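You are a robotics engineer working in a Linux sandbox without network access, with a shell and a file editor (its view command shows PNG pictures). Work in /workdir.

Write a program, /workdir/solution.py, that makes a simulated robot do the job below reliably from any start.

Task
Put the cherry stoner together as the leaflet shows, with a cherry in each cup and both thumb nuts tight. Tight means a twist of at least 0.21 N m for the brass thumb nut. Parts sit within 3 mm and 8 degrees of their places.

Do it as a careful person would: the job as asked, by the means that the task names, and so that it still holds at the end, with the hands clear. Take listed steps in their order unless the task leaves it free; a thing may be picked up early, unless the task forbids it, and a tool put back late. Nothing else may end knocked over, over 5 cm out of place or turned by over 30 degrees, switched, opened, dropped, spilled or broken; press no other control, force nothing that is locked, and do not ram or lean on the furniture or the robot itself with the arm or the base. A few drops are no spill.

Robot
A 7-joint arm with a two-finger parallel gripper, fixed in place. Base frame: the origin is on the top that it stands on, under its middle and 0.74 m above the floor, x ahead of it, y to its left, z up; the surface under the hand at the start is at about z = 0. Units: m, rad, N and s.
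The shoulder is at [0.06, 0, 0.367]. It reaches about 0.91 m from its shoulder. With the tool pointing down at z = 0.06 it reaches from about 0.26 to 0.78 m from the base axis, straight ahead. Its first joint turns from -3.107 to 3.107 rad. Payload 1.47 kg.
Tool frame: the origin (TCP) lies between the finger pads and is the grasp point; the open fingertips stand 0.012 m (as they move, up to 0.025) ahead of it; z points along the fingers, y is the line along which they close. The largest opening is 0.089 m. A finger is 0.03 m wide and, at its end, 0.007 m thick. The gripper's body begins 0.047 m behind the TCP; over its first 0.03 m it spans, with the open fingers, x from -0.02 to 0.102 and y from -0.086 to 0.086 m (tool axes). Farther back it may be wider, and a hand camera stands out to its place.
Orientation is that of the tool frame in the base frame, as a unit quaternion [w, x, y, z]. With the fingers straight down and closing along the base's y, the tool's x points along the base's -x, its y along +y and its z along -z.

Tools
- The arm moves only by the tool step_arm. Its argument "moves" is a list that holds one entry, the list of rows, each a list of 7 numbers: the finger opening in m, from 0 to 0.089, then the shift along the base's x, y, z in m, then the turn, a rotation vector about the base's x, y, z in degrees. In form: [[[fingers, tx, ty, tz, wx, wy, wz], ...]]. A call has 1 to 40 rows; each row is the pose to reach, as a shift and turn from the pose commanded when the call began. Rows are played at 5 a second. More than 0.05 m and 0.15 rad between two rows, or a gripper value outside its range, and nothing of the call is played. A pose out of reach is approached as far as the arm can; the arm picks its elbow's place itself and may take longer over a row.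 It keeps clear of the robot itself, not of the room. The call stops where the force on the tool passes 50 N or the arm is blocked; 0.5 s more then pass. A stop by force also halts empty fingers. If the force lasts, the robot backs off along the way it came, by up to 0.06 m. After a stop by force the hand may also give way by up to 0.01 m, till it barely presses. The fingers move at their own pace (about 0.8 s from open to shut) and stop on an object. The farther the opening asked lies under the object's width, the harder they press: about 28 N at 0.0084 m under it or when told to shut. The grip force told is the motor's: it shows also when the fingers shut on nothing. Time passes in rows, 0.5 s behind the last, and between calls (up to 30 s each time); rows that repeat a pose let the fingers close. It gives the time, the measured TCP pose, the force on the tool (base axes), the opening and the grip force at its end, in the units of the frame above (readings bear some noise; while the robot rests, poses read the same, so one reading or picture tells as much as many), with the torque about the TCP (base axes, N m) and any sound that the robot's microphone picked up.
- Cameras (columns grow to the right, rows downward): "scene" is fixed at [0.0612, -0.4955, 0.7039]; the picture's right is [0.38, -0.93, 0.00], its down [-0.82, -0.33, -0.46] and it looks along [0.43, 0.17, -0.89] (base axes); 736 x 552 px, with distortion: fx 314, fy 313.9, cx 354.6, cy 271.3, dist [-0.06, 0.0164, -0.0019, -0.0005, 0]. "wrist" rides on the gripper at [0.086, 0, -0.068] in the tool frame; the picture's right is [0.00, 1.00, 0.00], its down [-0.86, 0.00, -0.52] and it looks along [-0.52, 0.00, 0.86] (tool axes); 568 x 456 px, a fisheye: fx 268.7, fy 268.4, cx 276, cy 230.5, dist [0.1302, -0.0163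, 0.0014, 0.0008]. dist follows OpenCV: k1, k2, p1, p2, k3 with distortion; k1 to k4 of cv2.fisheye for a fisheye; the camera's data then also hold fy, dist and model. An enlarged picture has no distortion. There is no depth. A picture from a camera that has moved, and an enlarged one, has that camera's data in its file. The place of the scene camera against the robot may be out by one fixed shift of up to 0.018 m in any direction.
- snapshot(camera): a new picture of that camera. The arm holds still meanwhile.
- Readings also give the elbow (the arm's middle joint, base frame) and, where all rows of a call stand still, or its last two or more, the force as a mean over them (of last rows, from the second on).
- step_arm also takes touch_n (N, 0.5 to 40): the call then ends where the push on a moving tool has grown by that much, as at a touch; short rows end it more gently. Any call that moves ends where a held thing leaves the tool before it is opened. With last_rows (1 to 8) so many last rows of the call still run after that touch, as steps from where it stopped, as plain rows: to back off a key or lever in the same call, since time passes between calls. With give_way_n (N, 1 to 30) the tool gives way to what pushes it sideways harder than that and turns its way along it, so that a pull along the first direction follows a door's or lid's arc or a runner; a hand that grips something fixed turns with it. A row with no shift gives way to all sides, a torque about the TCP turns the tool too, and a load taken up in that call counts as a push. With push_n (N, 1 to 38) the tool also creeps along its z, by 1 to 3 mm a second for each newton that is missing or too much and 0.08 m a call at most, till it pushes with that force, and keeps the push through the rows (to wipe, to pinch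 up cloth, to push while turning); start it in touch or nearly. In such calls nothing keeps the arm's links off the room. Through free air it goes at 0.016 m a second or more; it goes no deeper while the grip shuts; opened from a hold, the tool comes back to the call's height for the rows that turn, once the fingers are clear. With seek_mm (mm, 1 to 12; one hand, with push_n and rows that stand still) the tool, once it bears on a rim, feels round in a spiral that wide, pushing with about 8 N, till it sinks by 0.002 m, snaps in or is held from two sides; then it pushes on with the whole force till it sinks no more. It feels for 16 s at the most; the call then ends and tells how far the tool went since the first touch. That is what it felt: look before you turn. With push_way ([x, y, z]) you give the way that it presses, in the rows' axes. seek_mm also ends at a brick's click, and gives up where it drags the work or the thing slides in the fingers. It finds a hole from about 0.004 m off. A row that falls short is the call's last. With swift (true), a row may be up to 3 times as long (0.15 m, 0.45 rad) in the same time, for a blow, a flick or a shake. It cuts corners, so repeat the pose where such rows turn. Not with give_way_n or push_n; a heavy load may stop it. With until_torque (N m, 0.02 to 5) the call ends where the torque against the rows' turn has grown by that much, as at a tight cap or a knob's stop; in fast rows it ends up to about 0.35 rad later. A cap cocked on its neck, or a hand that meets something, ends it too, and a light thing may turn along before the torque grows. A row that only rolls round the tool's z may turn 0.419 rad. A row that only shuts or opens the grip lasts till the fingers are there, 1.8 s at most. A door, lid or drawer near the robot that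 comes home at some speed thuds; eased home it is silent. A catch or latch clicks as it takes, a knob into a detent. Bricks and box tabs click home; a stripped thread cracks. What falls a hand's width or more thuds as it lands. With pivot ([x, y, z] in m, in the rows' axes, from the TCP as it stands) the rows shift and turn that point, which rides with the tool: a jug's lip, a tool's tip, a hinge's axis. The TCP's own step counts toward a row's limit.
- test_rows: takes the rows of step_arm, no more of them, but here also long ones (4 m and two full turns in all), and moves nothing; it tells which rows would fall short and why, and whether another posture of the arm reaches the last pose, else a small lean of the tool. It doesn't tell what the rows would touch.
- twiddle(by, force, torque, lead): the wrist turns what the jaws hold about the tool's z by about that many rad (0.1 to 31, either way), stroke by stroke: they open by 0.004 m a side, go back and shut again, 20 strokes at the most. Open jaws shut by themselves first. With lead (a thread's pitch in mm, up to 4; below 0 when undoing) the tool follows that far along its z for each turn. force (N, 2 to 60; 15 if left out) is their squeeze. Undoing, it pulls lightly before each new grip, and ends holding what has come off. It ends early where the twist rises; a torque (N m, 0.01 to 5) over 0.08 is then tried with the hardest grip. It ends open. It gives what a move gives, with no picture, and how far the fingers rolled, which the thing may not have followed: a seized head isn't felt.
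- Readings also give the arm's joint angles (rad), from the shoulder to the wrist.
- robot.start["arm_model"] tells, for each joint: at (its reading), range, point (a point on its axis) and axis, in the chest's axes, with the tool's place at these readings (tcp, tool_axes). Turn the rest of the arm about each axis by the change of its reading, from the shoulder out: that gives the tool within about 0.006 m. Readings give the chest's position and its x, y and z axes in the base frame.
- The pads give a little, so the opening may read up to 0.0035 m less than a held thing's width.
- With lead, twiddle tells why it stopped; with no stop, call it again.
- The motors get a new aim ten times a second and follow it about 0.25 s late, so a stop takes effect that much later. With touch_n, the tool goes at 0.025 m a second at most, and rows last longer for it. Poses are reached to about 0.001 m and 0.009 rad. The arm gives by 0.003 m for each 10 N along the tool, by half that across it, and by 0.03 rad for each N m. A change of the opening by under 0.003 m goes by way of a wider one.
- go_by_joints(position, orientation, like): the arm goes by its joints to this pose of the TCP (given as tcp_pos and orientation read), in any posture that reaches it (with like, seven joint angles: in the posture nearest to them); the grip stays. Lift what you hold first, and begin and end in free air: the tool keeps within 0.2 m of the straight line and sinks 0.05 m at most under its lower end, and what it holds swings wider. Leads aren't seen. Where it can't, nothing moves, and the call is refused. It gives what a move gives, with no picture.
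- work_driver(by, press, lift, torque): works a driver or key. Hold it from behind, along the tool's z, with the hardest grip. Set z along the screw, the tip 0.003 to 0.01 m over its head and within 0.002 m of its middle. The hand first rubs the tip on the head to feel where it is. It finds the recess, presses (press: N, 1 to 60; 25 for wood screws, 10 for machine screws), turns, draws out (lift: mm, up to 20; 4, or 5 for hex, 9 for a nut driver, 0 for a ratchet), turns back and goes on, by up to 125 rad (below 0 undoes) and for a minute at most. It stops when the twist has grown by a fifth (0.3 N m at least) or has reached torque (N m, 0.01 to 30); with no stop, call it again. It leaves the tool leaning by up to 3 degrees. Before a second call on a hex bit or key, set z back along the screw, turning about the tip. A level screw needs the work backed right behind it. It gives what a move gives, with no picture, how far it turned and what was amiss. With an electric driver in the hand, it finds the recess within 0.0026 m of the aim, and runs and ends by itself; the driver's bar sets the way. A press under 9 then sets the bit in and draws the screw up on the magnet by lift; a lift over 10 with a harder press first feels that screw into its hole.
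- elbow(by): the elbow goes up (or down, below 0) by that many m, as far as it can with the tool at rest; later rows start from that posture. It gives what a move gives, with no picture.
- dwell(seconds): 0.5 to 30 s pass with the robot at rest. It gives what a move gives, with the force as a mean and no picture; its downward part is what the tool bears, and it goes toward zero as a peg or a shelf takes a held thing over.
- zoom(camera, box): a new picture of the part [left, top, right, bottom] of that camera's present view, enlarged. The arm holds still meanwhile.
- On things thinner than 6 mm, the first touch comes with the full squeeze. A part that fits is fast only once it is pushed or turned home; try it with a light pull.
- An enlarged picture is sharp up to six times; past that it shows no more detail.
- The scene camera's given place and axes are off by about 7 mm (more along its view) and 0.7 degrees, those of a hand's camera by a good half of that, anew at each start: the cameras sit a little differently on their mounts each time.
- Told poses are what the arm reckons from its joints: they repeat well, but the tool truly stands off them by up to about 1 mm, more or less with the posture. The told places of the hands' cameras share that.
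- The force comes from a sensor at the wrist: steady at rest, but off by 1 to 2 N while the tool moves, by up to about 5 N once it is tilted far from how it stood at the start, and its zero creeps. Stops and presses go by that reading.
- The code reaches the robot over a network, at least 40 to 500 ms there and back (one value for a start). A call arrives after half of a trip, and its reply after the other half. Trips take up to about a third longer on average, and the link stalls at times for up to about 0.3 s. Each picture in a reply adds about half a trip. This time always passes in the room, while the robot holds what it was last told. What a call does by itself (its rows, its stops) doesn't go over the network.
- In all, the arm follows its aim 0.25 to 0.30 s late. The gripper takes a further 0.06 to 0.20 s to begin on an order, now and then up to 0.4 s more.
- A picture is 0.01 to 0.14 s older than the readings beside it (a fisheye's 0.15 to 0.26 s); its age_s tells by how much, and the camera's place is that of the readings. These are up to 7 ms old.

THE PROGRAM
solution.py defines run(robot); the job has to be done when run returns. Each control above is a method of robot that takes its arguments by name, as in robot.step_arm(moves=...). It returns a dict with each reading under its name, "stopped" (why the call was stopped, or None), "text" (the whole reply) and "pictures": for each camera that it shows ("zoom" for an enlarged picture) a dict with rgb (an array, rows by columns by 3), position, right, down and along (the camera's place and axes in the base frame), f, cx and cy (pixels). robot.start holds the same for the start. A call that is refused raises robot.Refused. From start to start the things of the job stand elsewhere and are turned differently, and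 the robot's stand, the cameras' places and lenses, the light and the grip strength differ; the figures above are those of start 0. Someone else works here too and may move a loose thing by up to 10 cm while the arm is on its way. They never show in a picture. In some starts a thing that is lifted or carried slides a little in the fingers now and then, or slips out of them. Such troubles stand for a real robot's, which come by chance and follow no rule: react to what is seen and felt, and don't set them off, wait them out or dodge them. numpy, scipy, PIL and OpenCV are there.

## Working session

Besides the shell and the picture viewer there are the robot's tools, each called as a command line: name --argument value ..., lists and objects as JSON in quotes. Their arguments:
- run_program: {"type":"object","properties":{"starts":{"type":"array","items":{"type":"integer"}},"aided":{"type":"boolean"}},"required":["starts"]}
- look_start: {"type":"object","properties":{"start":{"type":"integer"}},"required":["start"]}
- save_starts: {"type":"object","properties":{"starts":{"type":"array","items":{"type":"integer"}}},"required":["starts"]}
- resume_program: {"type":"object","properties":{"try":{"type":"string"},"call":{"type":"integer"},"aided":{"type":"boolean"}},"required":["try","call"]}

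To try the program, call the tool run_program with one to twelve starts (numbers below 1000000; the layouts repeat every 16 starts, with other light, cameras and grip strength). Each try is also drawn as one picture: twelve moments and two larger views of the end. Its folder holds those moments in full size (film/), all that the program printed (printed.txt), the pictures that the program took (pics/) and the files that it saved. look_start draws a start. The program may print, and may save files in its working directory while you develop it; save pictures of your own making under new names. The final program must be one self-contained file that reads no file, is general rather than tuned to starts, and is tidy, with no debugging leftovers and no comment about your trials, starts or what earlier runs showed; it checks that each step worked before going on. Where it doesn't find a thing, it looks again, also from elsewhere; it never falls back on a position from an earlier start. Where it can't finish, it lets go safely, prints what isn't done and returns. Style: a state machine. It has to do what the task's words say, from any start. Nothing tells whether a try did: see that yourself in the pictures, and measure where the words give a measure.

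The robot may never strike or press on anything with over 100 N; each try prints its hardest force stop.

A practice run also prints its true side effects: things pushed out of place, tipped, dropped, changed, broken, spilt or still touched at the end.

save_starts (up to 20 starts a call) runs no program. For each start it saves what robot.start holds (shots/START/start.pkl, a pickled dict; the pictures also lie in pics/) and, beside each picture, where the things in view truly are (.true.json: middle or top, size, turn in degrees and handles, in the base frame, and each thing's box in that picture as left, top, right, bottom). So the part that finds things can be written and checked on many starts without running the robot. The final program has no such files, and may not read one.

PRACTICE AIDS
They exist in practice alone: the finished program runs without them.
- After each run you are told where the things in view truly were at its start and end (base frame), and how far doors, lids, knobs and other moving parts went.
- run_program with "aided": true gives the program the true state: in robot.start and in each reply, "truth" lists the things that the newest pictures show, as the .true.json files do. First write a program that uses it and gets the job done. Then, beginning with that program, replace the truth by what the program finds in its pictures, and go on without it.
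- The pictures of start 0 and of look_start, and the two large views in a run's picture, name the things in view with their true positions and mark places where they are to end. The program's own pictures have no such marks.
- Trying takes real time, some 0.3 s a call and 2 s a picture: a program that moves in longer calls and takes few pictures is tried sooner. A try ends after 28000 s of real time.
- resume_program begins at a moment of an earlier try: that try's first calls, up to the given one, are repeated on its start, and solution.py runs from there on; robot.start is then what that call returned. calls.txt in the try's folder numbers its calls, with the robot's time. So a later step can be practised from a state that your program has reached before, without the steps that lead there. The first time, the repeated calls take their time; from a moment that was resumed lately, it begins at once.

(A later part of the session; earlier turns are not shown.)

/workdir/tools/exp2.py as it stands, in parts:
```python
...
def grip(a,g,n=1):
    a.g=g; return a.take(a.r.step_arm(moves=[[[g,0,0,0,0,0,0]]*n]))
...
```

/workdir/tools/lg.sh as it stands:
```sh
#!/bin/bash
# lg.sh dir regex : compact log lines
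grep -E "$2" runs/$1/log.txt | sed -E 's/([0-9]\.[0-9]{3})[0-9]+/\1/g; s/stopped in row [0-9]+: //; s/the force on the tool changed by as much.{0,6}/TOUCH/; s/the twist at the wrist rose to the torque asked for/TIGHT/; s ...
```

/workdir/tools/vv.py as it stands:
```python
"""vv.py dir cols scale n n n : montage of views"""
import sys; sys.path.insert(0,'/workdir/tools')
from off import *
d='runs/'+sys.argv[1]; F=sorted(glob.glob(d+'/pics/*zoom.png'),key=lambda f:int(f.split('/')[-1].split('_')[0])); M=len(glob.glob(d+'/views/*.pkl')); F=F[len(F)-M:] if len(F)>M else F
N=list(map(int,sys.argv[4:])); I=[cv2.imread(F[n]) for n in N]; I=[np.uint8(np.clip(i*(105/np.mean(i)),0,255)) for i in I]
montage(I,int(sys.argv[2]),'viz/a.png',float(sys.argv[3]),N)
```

View /workdir/viz/a.png

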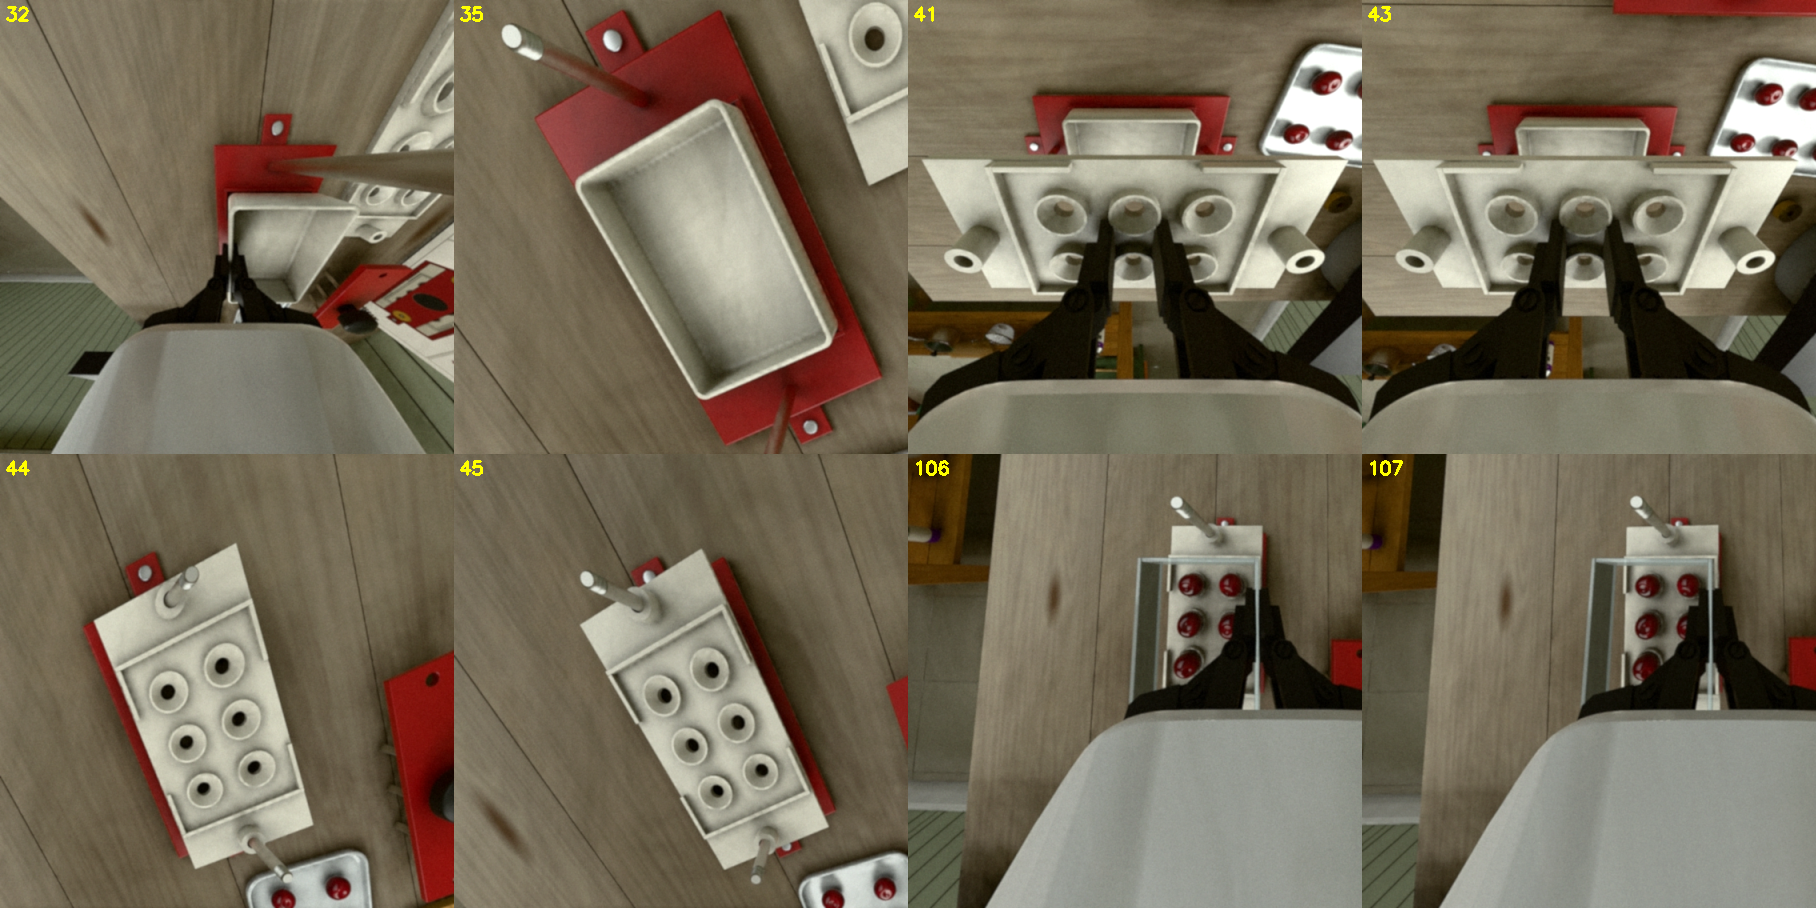

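```bash
cd /workdir
echo 2; tools/lg.sh 020_start2 "." 150 | grep -v "> \|cand" | sed -n '/1425s v170\] sits/,$p' | head -14;  tools/lg.sh 020_start2 "." 150 | grep -v "> \|cand" | sed -n '/2[23].s v4[0-9]/p' | head; echo 12; tools/lg.sh 020_start12 "." 150 | grep -v "> \|cand" | sed -n '/^.88.s v127. sits/,/1149s/p' | grep -v "confirm\|hold\|shut\|lowered\|seek" | cut -c1-130; echo 0; tools/lg.sh 020_start0 "." 150 | grep -v "> \|cand" | grep -B12 "662s v112. lowered" | head -13
```

```text
2
[1425s v170] sits nut [-0.907,-0.297,2.637] 0.73 0.0
[1425s v170] SETBACK check nut the nut does not sit right [0.509,-0.088,0.361]
[1432s v172] fit nut 0.707 [0.527,-0.175,0.136] ERR[-1.0,-0.4,-1.5] lean 1.9/0
[1432s v172] grip [0.499,-0.359,0.156,0.000,0.013,0.029] gap 0.008 slot True
[1436s v173] confirm 0.802 [-0.549,0.295,0.011] ERR[-1.6,-0.1,-1.4] lean 1.9/0
[1444s v174] confirm 0.825 [-0.323,0.260,0.016] ERR[-1.9,0.2,-1.4] lean 1.9/0
[1444s v174] shut 29.5 22.5
[1444s v174] SETBACK grasp nut a move was stopped: the force on the tool passed its limit at 62 N (the readings are from after the stop)
[1444s v174] seat [0.629,-0.151,0.027,0.052,0.003,-0.000] slot False top 0.187
[1444s v174] SETBACK carry nut a move was stopped: the force on the tool passed its limit at 65 N (the readings are from after the stop)
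[1470s v178] found nut [0.527,-0.175,0.137] ERR[-0.9,-0.3,-0.9] lean 1.5/0
[1478s v180] fit nut 0.825 [0.527,-0.175,0.137] ERR[-1.0,-0.6,-0.6] lean 0.7/0
[1478s v180] grip [0.499,-0.359,0.157,-0.000,-0.006,0.010] gap 0.008 slot True
[1482s v181] confirm 0.895 [-0.074,0.129,0.008] ERR[-1.0,-0.4,-0.6] lean 0.7/0
[224s v42] fit plate 0.868 [0.561,-0.315,0.000] ERR[-1.2,-0.7,0.5] lean 0.4/0 yaw -0.5
[224s v42] grip [0.593,-0.561,0.032,-1.122,-0.001,0.006] gap 0.008 slot True
[229s v43] confirm 0.839 [0.841,0.507,0.018] ERR[-0.3,-0.2,0.5] lean 0.4/0 yaw -0.3
[238s v44] confirm 0.913 [0.190,-0.176,-0.083] ERR[-0.1,-0.3,0.4] lean 0.4/0 yaw -0.2
[238s v44] shut 22.9 22.8
[238s v44] SETBACK grasp plate a move was stopped: the held thing left the tool
12
[889s v127] sits guard [0.712,0.907,-0.086] 0.415 0.368
[897s v129] fit spring 0.680 [0.277,-0.404,0.020] ERR[0.8,0.4,-4.4] lean 0.3/0
[905s v131] fit head 0.663 [0.316,-0.333,-0.004] ERR[0.9,0.4,-4.5] lean 0.2/0 yaw -0.3
[905s v131] grip [0.421,-0.914,0.044,0.910,0.002,0.000] gap 0.008 slot False
[927s v134] seat [0.360,0.025,0.048,-0.024,0.016,-0.003] slot False top 0.208
[958s v137] fit spring 0.722 [0.278,-0.404,0.018] ERR[1.1,0.6,-6.2] lean 0.2/0
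[958s v137] SETBACK plan spring there is no way to grip the spring [0.189,-0.397,0.292]
[969s v139] fit spring 0.620 [0.033,-0.389,0.020] ERR[-0.3,0.6,-4.9] lean 1.3/0
[969s v139] grip [0.390,-1.636,0.049,-0.001,-0.019,0.012] gap 0.008 slot True
[993s v142] seat [0.340,-0.540,0.122,0.211,-0.003,-0.025] slot True top 0.218
[1051s v146] fit spring 0.847 [0.352,-0.173,0.093] ERR[0.8,1.4,-6.5] lean 1.2/1
[1051s v146] sits spring [0.547,0.478,-1.181] 1.245 0.0
[1058s v148] fit spring 0.662 [0.278,-0.404,0.018] ERR[1.1,0.8,-6.8] lean 0.1/0
[1058s v148] SETBACK locate spring the spring is not where it was seen [0.189,-0.398,0.292]
[1076s v152] found spring [0.277,-0.404,0.022] ERR[0.6,0.4,-2.8] lean 0.8/0
[1084s v154] fit spring 0.689 [0.278,-0.404,0.018] ERR[1.3,0.7,-6.3] lean 0.2/0
[1084s v154] SETBACK plan spring there is no way to grip the spring [0.321,-0.327,0.294]
[1091s v156] fit spring 0.704 [0.278,-0.404,0.018] ERR[1.3,0.6,-6.1] lean 0.1/0
[1091s v156] SETBACK plan spring there is no way to grip the spring [0.189,-0.398,0.291]
[1099s v158] fit spring 0.740 [0.278,-0.404,0.017] ERR[1.1,0.6,-7.1] lean 0.1/0
[1099s v158] SETBACK locate spring the spring is not where it was seen [0.321,-0.326,0.293]
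[1115s v162] found spring [0.277,-0.404,0.021] ERR[0.8,0.3,-3.1] lean 0.5/0
[1123s v164] fit spring 0.694 [0.278,-0.404,0.018] ERR[1.3,0.7,-6.8] lean 0.4/0
[1123s v164] SETBACK locate spring the spring is not where it was seen [0.321,-0.326,0.294]
[1139s v168] found spring [0.277,-0.404,0.022] ERR[0.5,0.3,-2.7] lean 0.8/0
[1149s v170] fit spring 0.703 [0.278,-0.404,0.018] ERR[1.4,0.7,-6.1] lean 0.0/0
0
[624s v106] confirm 0.962 [-0.626,0.279,-0.004] ERR[0.7,-0.4,-1.2] lean 0.1/0 yaw -0.4
[634s v107] confirm 0.929 [0.231,-0.034,0.003] ERR[0.9,-0.4,-1.2] lean 0.1/0 yaw -0.2
[634s v107] shut 2.8 25.0
[643s v108] hold 0.972 [-0.127,0.381,-0.316] [0.0,-0.2,0.2] ERR[0.7,-0.5,-0.5] lean 0.2/0 yaw -0.4 2.8 25.3
[643s v108] seat [0.399,-0.475,0.095,0.472,0.188,-0.375] slot True top 0.197
[651s v109] hold 0.912 [-1.052,-2.395,-3.176] [-0.3,1.1,-1.4] ERR[-1.5,2.8,1.5] lean 1.3/1 yaw 1.0 2.8 25.4
[651s v109] seat [0.404,-0.476,0.093,0.450,0.184,-0.355] slot True top 0.121
[654s v110] hold 0.845 [-0.689,-1.019,-1.779] [0.4,2.1,-1.5] ERR[-3.2,3.2,3.6] lean 2.3/1 yaw 2.1 2.8 25.1
[654s v110] seat [0.408,-0.473,0.093,0.421,0.161,-0.326] slot True top 0.121
[656s v111] hold 0.815 [-0.219,-0.116,-0.073] [-1.0,0.4,-0.7] ERR[-3.0,4.2,3.3] lean 1.5/3 yaw 2.9 2.8 25.1
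[656s v111] lowered [0.221,-0.712,9.984] [0.1,-0.1,0.0] [-0.06,0.0,0.03] TOUCH
[662s v112] hold 0.803 [1.465,0.157,-0.514] [-1.0,1.7,-0.2] ERR[-3.1,4.4,3.3] lean 2.3/3 yaw 2.4 2.8 25.1
[662s v112] lowered [0.384,0.116,11.221] [0.5,-0.3,-0.3] [-0.09,-0.07,0.06] TOUCH
```

```bash
cd /workdir && wc -l src/*.py
```

```text
  325 src/a_geom.py
  186 src/b_view.py
  157 src/c_find.py
  165 src/d_arm.py
  167 src/e_scene.py
  189 src/f_plan.py
  331 src/g_machine.py
   20 src/y_debug.py
 1540 total
```

```bash
cd /workdir && cat src/a_geom.py src/b_view.py
```

```text
"""Assembles the six-cherry stoner as its leaflet shows.

The hand camera finds every part by colour and then by fitting the part's edges. Grips and paths are chosen
with a box model of the hand. A state machine takes the parts through the leaflet's steps and checks each one.
Lengths are in metres unless a name or a table says millimetres; poses are 4 x 4 matrices in the base frame.
"""
import contextlib
import functools
import itertools

import cv2
import numpy as np
from scipy import ndimage
from scipy.spatial import cKDTree
from scipy.spatial.transform import Rotation
import pickle, time, os, sys  #D

MM = 0.001
UP = np.array([0.0, 0.0, 1.0])
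SHOULDER = np.array([0.06, 0.0, 0.367])


# ---------------------------------------------------------------- poses

def pose(position=(0, 0, 0), turn=(0, 0, 0)):
    """A pose from a position and a rotation vector or matrix."""
    turn = np.asarray(turn, float)
    out = np.eye(4)
    out[:3, :3] = (Rotation.from_matrix(turn) if turn.ndim == 2 else Rotation.from_rotvec(turn)).as_matrix()
    out[:3, 3] = position
    return out


def flat(x, y, z=0.0, yaw=0.0):
    return pose((x, y, z), (0, 0, yaw))


def raised(frame, height):
    return flat(0, 0, height) @ frame


def inverse(frame):
    out = np.eye(4)
    out[:3, :3] = frame[:3, :3].T
    out[:3, 3] = -frame[:3, 3] @ frame[:3, :3]
    return out


def apply(frame, points):
    return np.asarray(points, float) @ frame[:3, :3].T + frame[:3, 3]


def turn_of(matrix):
    return Rotation.from_matrix(matrix[:3, :3]).as_rotvec()


def yaw_of(frame):
    return float(np.arctan2(frame[1, 0], frame[0, 0]))


def lean_of(frame):
    return float(np.arccos(np.clip(frame[2, 2], -1, 1)))


def distance(a, b):
    return float(np.linalg.norm(a[:3, 3] - b[:3, 3]))


def unit(v):
    return v / (np.linalg.norm(v, axis=-1, keepdims=True) + 1e-12)


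def wrap(angle):
    return (angle + np.pi) % (2 * np.pi) - np.pi


def turn_between(a, b):
    """The smallest rotation vector that takes direction a to direction b."""
    return unit(np.cross(a, b)) * np.arctan2(np.linalg.norm(np.cross(a, b)), a @ b)


# ---------------------------------------------------------------- shapes

class Shape:
    """A rigid thing made of boxes and upright cylinders, with the edges that a camera sees of it. Built in mm."""

    def __init__(self):
        self.boxes, self.cylinders, self.rods, self.balls = [], [], [], []
        self.edges = np.zeros((0, 4, 3))
        self.cloud = np.zeros((0, 3))

    def _edge(self, points, tangent, face_a=UP, face_b=-UP):
        """Edge samples; one counts where just one of its two faces is turned to the camera."""
        rows = np.broadcast_arrays(np.asarray(points) * MM, tangent, face_a, face_b)
        self.edges = np.concatenate([self.edges, np.stack(rows, 1)])

    def box(self, xs, ys, zs, seen=True, trim=2.0, grain=5.0):
        span = np.sort(np.array([xs, ys, zs], float), 1)
        self.boxes.append(span.T * MM)
        axes = [np.linspace(a, b, int(np.ceil((b - a) / grain)) + 1) for a, b in span]
        grid = np.stack(np.meshgrid(*axes), -1).reshape(-1, 3)
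        skin = np.any((grid[:, :2] == span[:2, 0]) | (grid[:, :2] == span[:2, 1]), 1) | (grid[:, 2] == span[2, 1])
        self.cloud = np.vstack([self.cloud, grid[skin] * MM])
        for along, (i, j) in ((0, (1, 2)), (1, (0, 2)), (2, (0, 1))):
            a, b = span[along] + (trim, -trim)
            if not seen or b - a < 6:
                continue
            for side_i, side_j in itertools.product((0, 1), repeat=2):
                points = np.zeros((int(np.clip((b - a) / 6, 3, 24)), 3))
                points[:, along] = np.linspace(a, b, len(points))
                points[:, i], points[:, j] = span[i, side_i], span[j, side_j]
                eye = np.eye(3)
                self._edge(points, eye[along], eye[i] * (2 * side_i - 1), eye[j] * (2 * side_j - 1))
        return self

    def circle(self, x, y, z, radius, count=16, rim=0):
        """A level circle; with rim (1 on top, -1 below) it counts only as a cylinder's outline."""
        angle = np.arange(count) * 2 * np.pi / count
        out = np.c_[np.cos(angle), np.sin(angle), 0 * angle]
        faces = (out, rim * UP) if rim else ()
        self._edge((x, y, z) + radius * out, np.cross(UP, out), *faces)
        return self

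    def cylinder(self, x, y, radius, z0, z1, seen=True):
        self.cylinders.append(np.array([x, y, radius, z0, z1]) * MM)
        if seen:
            self.rods.append(self.cylinders[-1])
        angle = np.linspace(0, 2 * np.pi, int(max(8, radius * 1.6)), endpoint=False)
        rings = [(radius, z) for z in np.linspace(z0, z1, int(np.ceil((z1 - z0) / 4)) + 1)] + [(radius / 2, z1)]
        points = [np.c_[x + r * np.cos(angle), y + r * np.sin(angle), z + 0 * angle] for r, z in rings]
        self.cloud = np.vstack([self.cloud, np.vstack(points) * MM])
        return self

    def ball(self, radius):
        self.balls.append(radius * MM)
        k = np.arange(120) + 0.5
        z = 1 - k / 60
        self.cloud = np.c_[np.sqrt(1 - z * z) * np.cos(2.4 * k), np.sqrt(1 - z * z) * np.sin(2.4 * k), z] * radius * MM
        return self

    def outline(self, eye):
        """Points and tangents of the edges that a camera at eye (own frame) sees."""
        points, tangents, face_a, face_b = self.edges.transpose(1, 0, 2)
        keep = np.sum(face_a * (eye - points), 1) * np.sum(face_b * (eye - points), 1) < 0
        points, tangents = [points[keep]], [tangents[keep]]
        for x, y, radius, z0, z1 in self.rods:
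            reach = np.hypot(eye[0] - x, eye[1] - y)
            if reach > 2 * radius:
                z = np.linspace(z0, z1, int(np.clip((z1 - z0) / (3 * MM), 4, 14)) + 2)[1:-1]
                for side in (-1, 1):
                    angle = np.arctan2(eye[1] - y, eye[0] - x) + side * np.arccos(radius / reach)
                    points.append(np.c_[0 * z + x + radius * np.cos(angle), 0 * z + y + radius * np.sin(angle), z])
                    tangents.append(np.tile(UP, (len(z), 1)))
        for radius in self.balls:
            a = unit(np.cross(eye, (0.3, 1.0, 0.0)))
            angle = np.arange(32)[:, None] * np.pi / 16
            out = a * np.cos(angle) + np.cross(unit(eye), a) * np.sin(angle)
            points.append(radius * out)
            tangents.append(np.cross(unit(eye), out))
        points, tangents = np.vstack(points), np.vstack(tangents)
        clear = ~self.hides(eye, points, -0.2 * MM)
        return points[clear], tangents[clear]

    def hides(self, eye, points, margin=0.0):
        """Which points the solids, grown by margin, hide from eye (own frame)."""
        ray = eye - points + 1e-12
        hidden = np.zeros(len(points), bool)
        for low, high in self.boxes:
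            a, b = (low - margin - points) / ray, (high + margin - points) / ray
            hidden |= np.maximum(np.minimum(a, b).max(1), 0) < np.minimum(np.maximum(a, b).min(1), 1)
        for x, y, radius, z0, z1 in self.cylinders:
            off = points[:, :2] - (x, y)
            a, b = np.sum(ray[:, :2] ** 2, 1), np.sum(off * ray[:, :2], 1)
            root = np.sqrt(np.maximum(b * b - a * (np.sum(off ** 2, 1) - (radius + margin) ** 2), 0))
            ends = (np.array([[z0 - margin], [z1 + margin]]) - points[:, 2]) / ray[:, 2]
            enter = np.maximum(np.maximum((-b - root) / a, ends.min(0)), 0)
            hidden |= enter < np.minimum(np.minimum((-b + root) / a, ends.max(0)), 1)
        for radius in self.balls:
            share = np.clip(-np.sum(points * ray, 1) / np.sum(ray * ray, 1), 0, 1)
            hidden |= np.linalg.norm(points + share[:, None] * ray, axis=1) < radius + margin
        return hidden

    def gap_to(self, points, most=0.02):
        """The least distance, up to most, from the solids to any of the points (own frame); below zero inside."""
        points = points[np.all((points > self.bounds[0] - most) & (points < self.bounds[1] + most), 1)]
        if not len(points):
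            return most
        offs = [np.linalg.norm(points, axis=1, keepdims=True) - radius for radius in self.balls]
        if self.boxes:
            low, high = np.transpose(self.boxes, (1, 0, 2))
            offs.append(np.abs(points[:, None] - (low + high) / 2) - (high - low) / 2)
        for x, y, radius, z0, z1 in self.cylinders:
            offs.append(np.c_[np.hypot(points[:, 0] - x, points[:, 1] - y) - radius,
                              np.abs(points[:, 2] - (z0 + z1) / 2) - (z1 - z0) / 2])
        gaps = [np.sqrt(np.sum(np.maximum(o, 0) ** 2, -1)) + np.minimum(o.max(-1), 0) for o in offs]
        return min(most, *(float(gap.min()) for gap in gaps))

    def bounds(self):
        return np.array([self.cloud.min(0), self.cloud.max(0)])


POST_X, POST_TOP = 88.0, 143.0
CUPS = [(x, y) for x in (-38.0, 0.0, 38.0) for y in (-20.0, 20.0)]
SIDES = (-1, 1)


def add_pocket(shape, z0, z1, seen):
    for side in SIDES:
        shape.box((65 * side, 68 * side), (-48, 48), (z0, z1), seen=False)
        for other in SIDES:
            shape.box((30.5 * side, 68 * side), (45 * other, 48 * other), (z0, z1), seen=seen)


def base_shape():
    shape = Shape().box((-103.9, 103.9), (-56.9, 56.9), (0, 9.7))
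    add_pocket(shape, 10, 17.5, False)
    for side in SIDES:
        shape.box((104 * side, 126.6 * side), (-11.7, 11.7), (0, 3.7))
        shape.cylinder(POST_X * side, 0, 3.95, 10, POST_TOP - 1).circle(POST_X * side, 0, POST_TOP - 1, 4, 12, 1)
    return shape


def plate_shape():
    shape = Shape().box((-100, 100), (-49, 49), (0, 6))
    add_pocket(shape, 6, 12, True)
    for side in SIDES:
        shape.cylinder(POST_X * side, 0, 9, 6, 24, seen=False)
        shape.circle(POST_X * side, 0, 24, 9, 20, 1).circle(POST_X * side, 0, 24, 4.5, 24)
    for x, y in CUPS:
        shape.cylinder(x, y, 13.5, 6, 12.4, seen=False)
    return shape


def head_shape():
    shape = Shape().box((-100, 100), (-29, 29), (36.5, 43.6)).cylinder(0, 0, 21, 52, 73, seen=False)
    for side in SIDES:
        shape.circle(POST_X * side, 0, 43.6, 4.75, 20)
    for x, y in CUPS:
        shape.cylinder(x, y, 3, 0, 36.5, seen=False)
    return shape


def walled_shape(height, trim):
    shape = Shape()
    for side in SIDES:
        shape.box((-64, 64), (41.4 * side, 44 * side), (0, height), trim=trim)
        shape.box((61.4 * side, 64 * side), (-44, 44), (0, height), trim=trim)
    return shape


def nut_shape():
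    shape = Shape().cylinder(0, 0, 14.9, -2.5, 7.5).cylinder(0, 0, 8, -7.5, -2.5, seen=False)
    return shape.circle(0, 0, 7.5, 14.9, 40).circle(0, 0, -2.5, 14.9, 40, -1).circle(0, 0, 7.5, 4.25, 20)


def spring_shape():
    return Shape().cylinder(0, 0, 7.55, -24.7, 24.7).circle(0, 0, 24.3, 7.55, 24, 1).circle(0, 0, -24.3, 7.55, 24, -1)


SHAPES = {
    "base": base_shape(), "plate": plate_shape(), "head": head_shape(),
    "tub": walled_shape(36, 8).box((-63, 63), (-43, 43), (0, 2), seen=False), "guard": walled_shape(28, 4),
    "nut": nut_shape(), "spring": spring_shape(), "cherry": Shape().ball(11.4),
    "dish": Shape().box((-80, 80), (-55, 55), (0, 3), seen=False),
    "board": Shape().box((-50, 50), (-50, 50), (0, 12)),
    "stand": Shape().box((-60, 141), (-136, 210), (64, 100), seen=False, grain=8),
}
for sign in SIDES:
    SHAPES["dish"].box((-78, 78), (53 * sign, 57.5 * sign), (6, 12), trim=14)
    SHAPES["dish"].box((78 * sign, 82.5 * sign), (-53, 53), (6, 12), trim=14)


def tip_ahead(opening):
    """How far the fingertips stand ahead of the TCP."""
    return float(np.interp(opening / MM, (5, 16, 30, 45, 67, 89), (24.7, 25.1, 24.7, 23.1, 19.3, 12))) * MM


@functools.lru_cache(None)
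def _hand(opening_mm, camera):
    half, tip = opening_mm / 2, tip_ahead(opening_mm * MM) / MM
    elbow_y, elbow_z = (np.interp(opening_mm, (0, 45, 89), column) for column in ((53, 73, 87), (-45, -54, -72)))
    boxes = [((-31, 31), (-53, 53), (-90, -47)), ((-38, 38), (-53, 53), (-160, -90)),
             ((-45, 45), (-45, 45), (-260, -160)), ((-58, -34), (-17, 17), (-124, -84))]
    if camera:
        boxes += [((74, 112), (-14, 14), (-101, -66)), ((37, 85), (-8, 8), (-130, -88))]
    for side in SIDES:
        boxes += [((-15.5, 15.5), (side * half, side * (half + 7)), (tip - 42, tip)),
                  ((-8, 8), (side * half, side * (half + 14)), (tip - 42, tip - 9)),
                  ((-15, 15), (side * (half - 1), side * (half + 17)), (tip - 58, tip - 40))]
        ys, zs = np.linspace(half + 17, elbow_y, 4), np.linspace(tip - 42, elbow_z + 6, 4)
        boxes += [((-15, 15), (side * ys[i], side * ys[i + 1]), (elbow_z - 25, zs[i])) for i in range(3)]
    shape = Shape()
    for spans in boxes:
        shape.box(*spans, seen=False, grain=1000)
    shape.cloud = np.array([corner for box in shape.boxes for corner in itertools.product(*box.T)])
    return shape


def hand_shape(opening, camera=True):
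    """The hand as boxes in the tool frame; its cloud holds their corners."""
    return _hand(int(round(opening / MM)), camera)


class Thing:
    """A shape of some kind at a pose."""

    def __init__(self, kind, frame):
        self.kind, self.frame, self.shape = kind, frame, SHAPES[kind]
        self.setbacks, self.times_set_aside, self.tight = 0, 0, False

    @property
    def position(self):
        return self.frame[:3, 3]

    @property
    def cloud(self):
        return apply(self.frame, self.shape.cloud)

    def hides(self, eye, points, margin):
        back = inverse(self.frame)
        return self.shape.hides(apply(back, eye), apply(back, points), margin)

    def gap_to(self, points, most=0.02):
        return self.shape.gap_to(apply(inverse(self.frame), points), most)


# ---------------------------------------------------------------- pictures and edge fitting

def picture_axes(picture):
    return np.transpose([picture["right"], picture["down"], picture["along"]])


def sample(image, pixels):
    """The image's values at an array of (column, row) pairs; zero outside."""
    spots = np.asarray(pixels, np.float32).reshape(-1, 2)
    grid = np.concatenate([spots, np.zeros((-len(spots) % 1024, 2), np.float32)]).reshape(-1, 1024, 2)
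    values = cv2.remap(image, grid, None, cv2.INTER_LINEAR).reshape(-1, *image.shape[2:])
    return values[:len(spots)].reshape(np.shape(pixels)[:-1] + image.shape[2:])


class Camera:
    """The hand camera: its mount on the tool, its lens, and the error of the mount that calibration finds."""

    PLACE = (0.086, 0.0, -0.068)
    ERROR_SPREAD = np.array([4, 4, 5, 8, 8, 8]) * MM

    def __init__(self, start):
        self.lens = start["pictures"]["wrist"]
        self.mount = pose(self.PLACE, np.array(start["arm_model"]["tool_axes"]) @ picture_axes(self.lens))
        self.error = np.zeros(6)
        self.table_colour = np.zeros(3)

    def frame(self, tool):
        return tool @ self.mount @ pose(self.error[:3], self.error[3:])

    def fisheye(self, points):
        """Pixels in the full picture of points in the camera's frame."""
        radius = np.hypot(points[:, 0], points[:, 1]) + 1e-12
        angle = np.arctan2(radius, points[:, 2])
        bent = angle * (1 + sum(k * angle ** (2 * i + 2) for i, k in enumerate(self.lens["dist"])))
        return (bent / radius)[:, None] * points[:, :2] * self.lens["f"] + (self.lens["cx"], self.lens["cy"])


class View:
    """One enlarged picture of the hand camera."""

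    def __init__(self, picture, camera, tcp, opening):
        self.camera, self.hand = camera, hand_shape(opening, camera=False)
        self.tool = pose(tcp, picture_axes(picture) @ camera.mount[:3, :3].T)
        self.f, self.middle = picture["f"], np.array([picture["cx"], picture["cy"]])
        self.rgb = picture["rgb"]  #D
        self.image = np.log(cv2.GaussianBlur(np.float32(picture["rgb"]), (0, 0), 0.9) + 8)
        self.size = np.array(self.image.shape[1::-1])
        self.tints, self._fields = None, {}
        self.refresh()

    def refresh(self):
        """Takes over the camera's newest calibration."""
        self.frame = self.camera.frame(self.tool)
        self.eye = self.frame[:3, 3]

    def project(self, points):
        local = (points - self.eye) @ self.frame[:3, :3]
        return local[..., :2] / np.maximum(local[..., 2:], 1e-4) * self.f + self.middle

    def rays(self, pixels):
        return np.c_[(pixels - self.middle) / self.f, np.ones(len(pixels))] @ self.frame[:3, :3].T

    def homography(self, plane):
        """Takes (u, v, 1) to pixels, for the plane whose points are plane @ (u, v, 1)."""
        lens = np.array([[self.f, 0, self.middle[0]], [0, self.f, self.middle[1]], [0, 0, 1]])
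        return lens @ self.frame[:3, :3].T @ (plane - np.outer(self.eye, (0, 0, 1)))

    def span(self, length, z):
        """About how many pixels a length at height z covers; odd."""
        return int(length * self.f / max(self.eye[2] - z, 0.05) / 2) * 2 + 1

    def weight(self):
        """For each pixel, how steeply it looks down; zero where the hand is in the way."""
        pixels = (np.stack(np.meshgrid(np.arange(71), np.arange(71)), -1).reshape(-1, 2) + 0.5) * self.size / 71
        rays, back = unit(self.rays(pixels)), inverse(self.tool)
        clear = ~self.hand.hides(apply(back, self.eye), apply(back, self.eye + 0.3 * rays), 3 * MM)
        weight = np.float32(clear * np.maximum(-rays[:, 2], 0) ** 6).reshape(71, 71)
        return cv2.resize(weight, tuple(self.size))

    def shows(self, points, others=(), border=3):
        """Which points lie in the picture and are hidden neither by the hand nor by the other things."""
        pixels, back = self.project(points), inverse(self.tool)
        shown = np.all((pixels > border) & (pixels < self.size - 1 - border), 1)
        shown[shown] = ~self.hand.hides(apply(back, self.eye), apply(back, points[shown]), MM)
        for other in others:
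            shown[shown] = ~other.hides(self.eye, points[shown], 0.5 * MM)
        return shown

    def outline(self, thing, others=()):
        """The thing's visible edge samples (own frame), with their unit normals in the picture."""
        points, tangents = thing.shape.outline(apply(inverse(thing.frame), self.eye))
        shown = self.shows(apply(thing.frame, points), others)
        points, tangents = points[shown], tangents[shown]
        along = unit(self.project(apply(thing.frame, points + 1e-4 * tangents)) - self.project(apply(thing.frame, points)))
        return points, along[:, ::-1] * (-1, 1)

    def edge_field(self, blur):
        """Edge strength, saturated, as the cosine and sine of twice the edge's direction."""
        if blur not in self._fields:
            dx, dy = (cv2.Sobel(self.image, cv2.CV_32F, *order, scale=1 / 8) for order in ((1, 0), (0, 1)))
            field = np.dstack([np.sum(dx * dx - dy * dy, 2), np.sum(2 * dx * dy, 2)])
            field /= np.sum(dx * dx + dy * dy, 2, keepdims=True) + 0.06 ** 2
            self._fields[blur] = cv2.GaussianBlur(field, (0, 0), blur)
        return self._fields[blur]

    def nearest_edges(self, pixels, normals, reach):
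        """Along each normal, the offset of the likeliest edge within reach pixels, and its weight."""
        steps = np.arange(-reach - 1.5, reach + 1.6, 0.5)
        line = pixels[:, None] + steps[:, None] * normals[:, None]
        sideways = (normals[:, ::-1] * (1, -1))[:, None]
        profile = sum(sample(self.image, line + k * sideways) for k in (-1.5, 0, 1.5)) / 3
        slope = np.linalg.norm(profile[:, 2:] - profile[:, :-2], axis=2)
        before, peak, after, steps = slope[:, :-2], slope[:, 1:-1], slope[:, 2:], steps[2:-2]
        inside = np.all((line > 0) & (line < self.size - 1), 2)
        usable = (peak >= after) & (peak > before) & inside[:, :-4] & inside[:, 4:]
        merit = np.sqrt(peak) * usable * np.exp(-(steps / reach) ** 2)
        best = np.arange(len(pixels)), merit.argmax(1)
        bend = np.minimum(before[best] - 2 * peak[best] + after[best], -1e-6)
        offset = steps[best[1]] + np.clip(0.25 * (before[best] - after[best]) / bend, -0.25, 0.25)
        return offset, np.clip((peak[best] - 0.015) / 0.06, 0, 1) * usable[best]


def nudged(frame, change, axes=np.eye(3)):
    """The frame shifted and turned about its own origin by six numbers that are given in axes."""
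    return pose(frame[:3, 3] + axes @ change[:3], Rotation.from_rotvec(axes @ change[3:]).as_matrix() @ frame[:3, :3])


def search_edges(thing, views, spread, others=(), axes=np.eye(3), rounds=5, count=240):
    """Moves the thing to where its outline meets most edges, by a random search that narrows round by round."""
    random, spread = np.random.default_rng(0), np.array(spread, float)
    size = np.linalg.norm(thing.shape.bounds[1] - thing.shape.bounds[0]) / 2
    for _ in range(rounds):
        changes = random.normal(size=(count, 6)) * spread
        changes[0] = 0
        turns = Rotation.from_rotvec(changes[:, 3:] @ axes.T).as_matrix() @ thing.frame[:3, :3]
        merit = np.zeros(count)
        for view in views:
            points, normals = view.outline(thing, others)
            if len(points):
                moved = points @ turns.transpose(0, 2, 1) + (thing.position + changes[:, :3] @ axes.T)[:, None]
                scatter = max(spread[:3].max(), spread[3:].max() * size / 2)
                blur = int(np.clip(0.3 * scatter * view.f / np.linalg.norm(view.eye - thing.position), 1, 12))
                doubled = np.c_[normals[:, 0] ** 2 - normals[:, 1] ** 2, 2 * normals[:, 0] * normals[:, 1]]
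                merit += np.sum(sample(view.edge_field(blur), view.project(moved)) * doubled, (1, 2))
        thing.frame = nudged(thing.frame, changes[merit.argmax()], axes)
        spread *= 0.6


def fit_edges(thing, views, spread, others=(), axes=np.eye(3), reaches=(5, 3, 2, 2), calibrate=False):
    """Refines the thing's pose, and if asked the camera's errors, on its edges; returns the share that fits."""
    camera, moved, share = views[0].camera, np.zeros(6), 0.0
    stiffness = 1 / np.maximum(np.r_[spread, camera.ERROR_SPREAD], 1e-6) ** 2
    free = 12 if calibrate else 6
    for reach in reaches:
        rows, offsets, weights = [], [], []
        for view in views:
            points, normals = view.outline(thing, others)
            if not len(points):
                continue
            points = apply(thing.frame, points)
            pixels, turn = view.project(points), view.frame[:3, :3]
            offset, weight = view.nearest_edges(pixels, normals, reach)
            depth = (points - view.eye) @ turn[:, 2]
            pull = np.c_[normals * view.f, -np.sum(normals * (pixels - view.middle), 1)] / depth[:, None] @ turn.T
            rows.append(np.c_[pull @ axes, np.cross(points - thing.position, pull) @ axes, -pull @ turn,
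                              -np.cross(points - view.eye, pull) @ turn])
            offsets.append(offset)
            weights.append(weight)
        if sum(map(len, rows)) < 8:
            return 0.0
        rows, offsets, weights = np.vstack(rows)[:, :free], np.concatenate(offsets), np.concatenate(weights)
        held, step = np.r_[moved, camera.error][:free], np.zeros(free)
        for width in (reach, reach / 2, reach / 3, reach / 3):
            trust = 0.3 * weights / (1 + ((offsets - rows @ step) / width) ** 2) ** 2
            step = np.linalg.solve(rows.T * trust @ rows + np.diag(stiffness[:free]),
                                   rows.T @ (trust * offsets) - stiffness[:free] * held)
        share = float(np.mean(weights * (np.abs(offsets - rows @ step) < 0.6 * reach)))
        thing.frame, moved = nudged(thing.frame, step[:6], axes), moved + step[:6]
        if calibrate:
            camera.error = camera.error + step[6:]
            for view in views:
                view.refresh()
    return share
```

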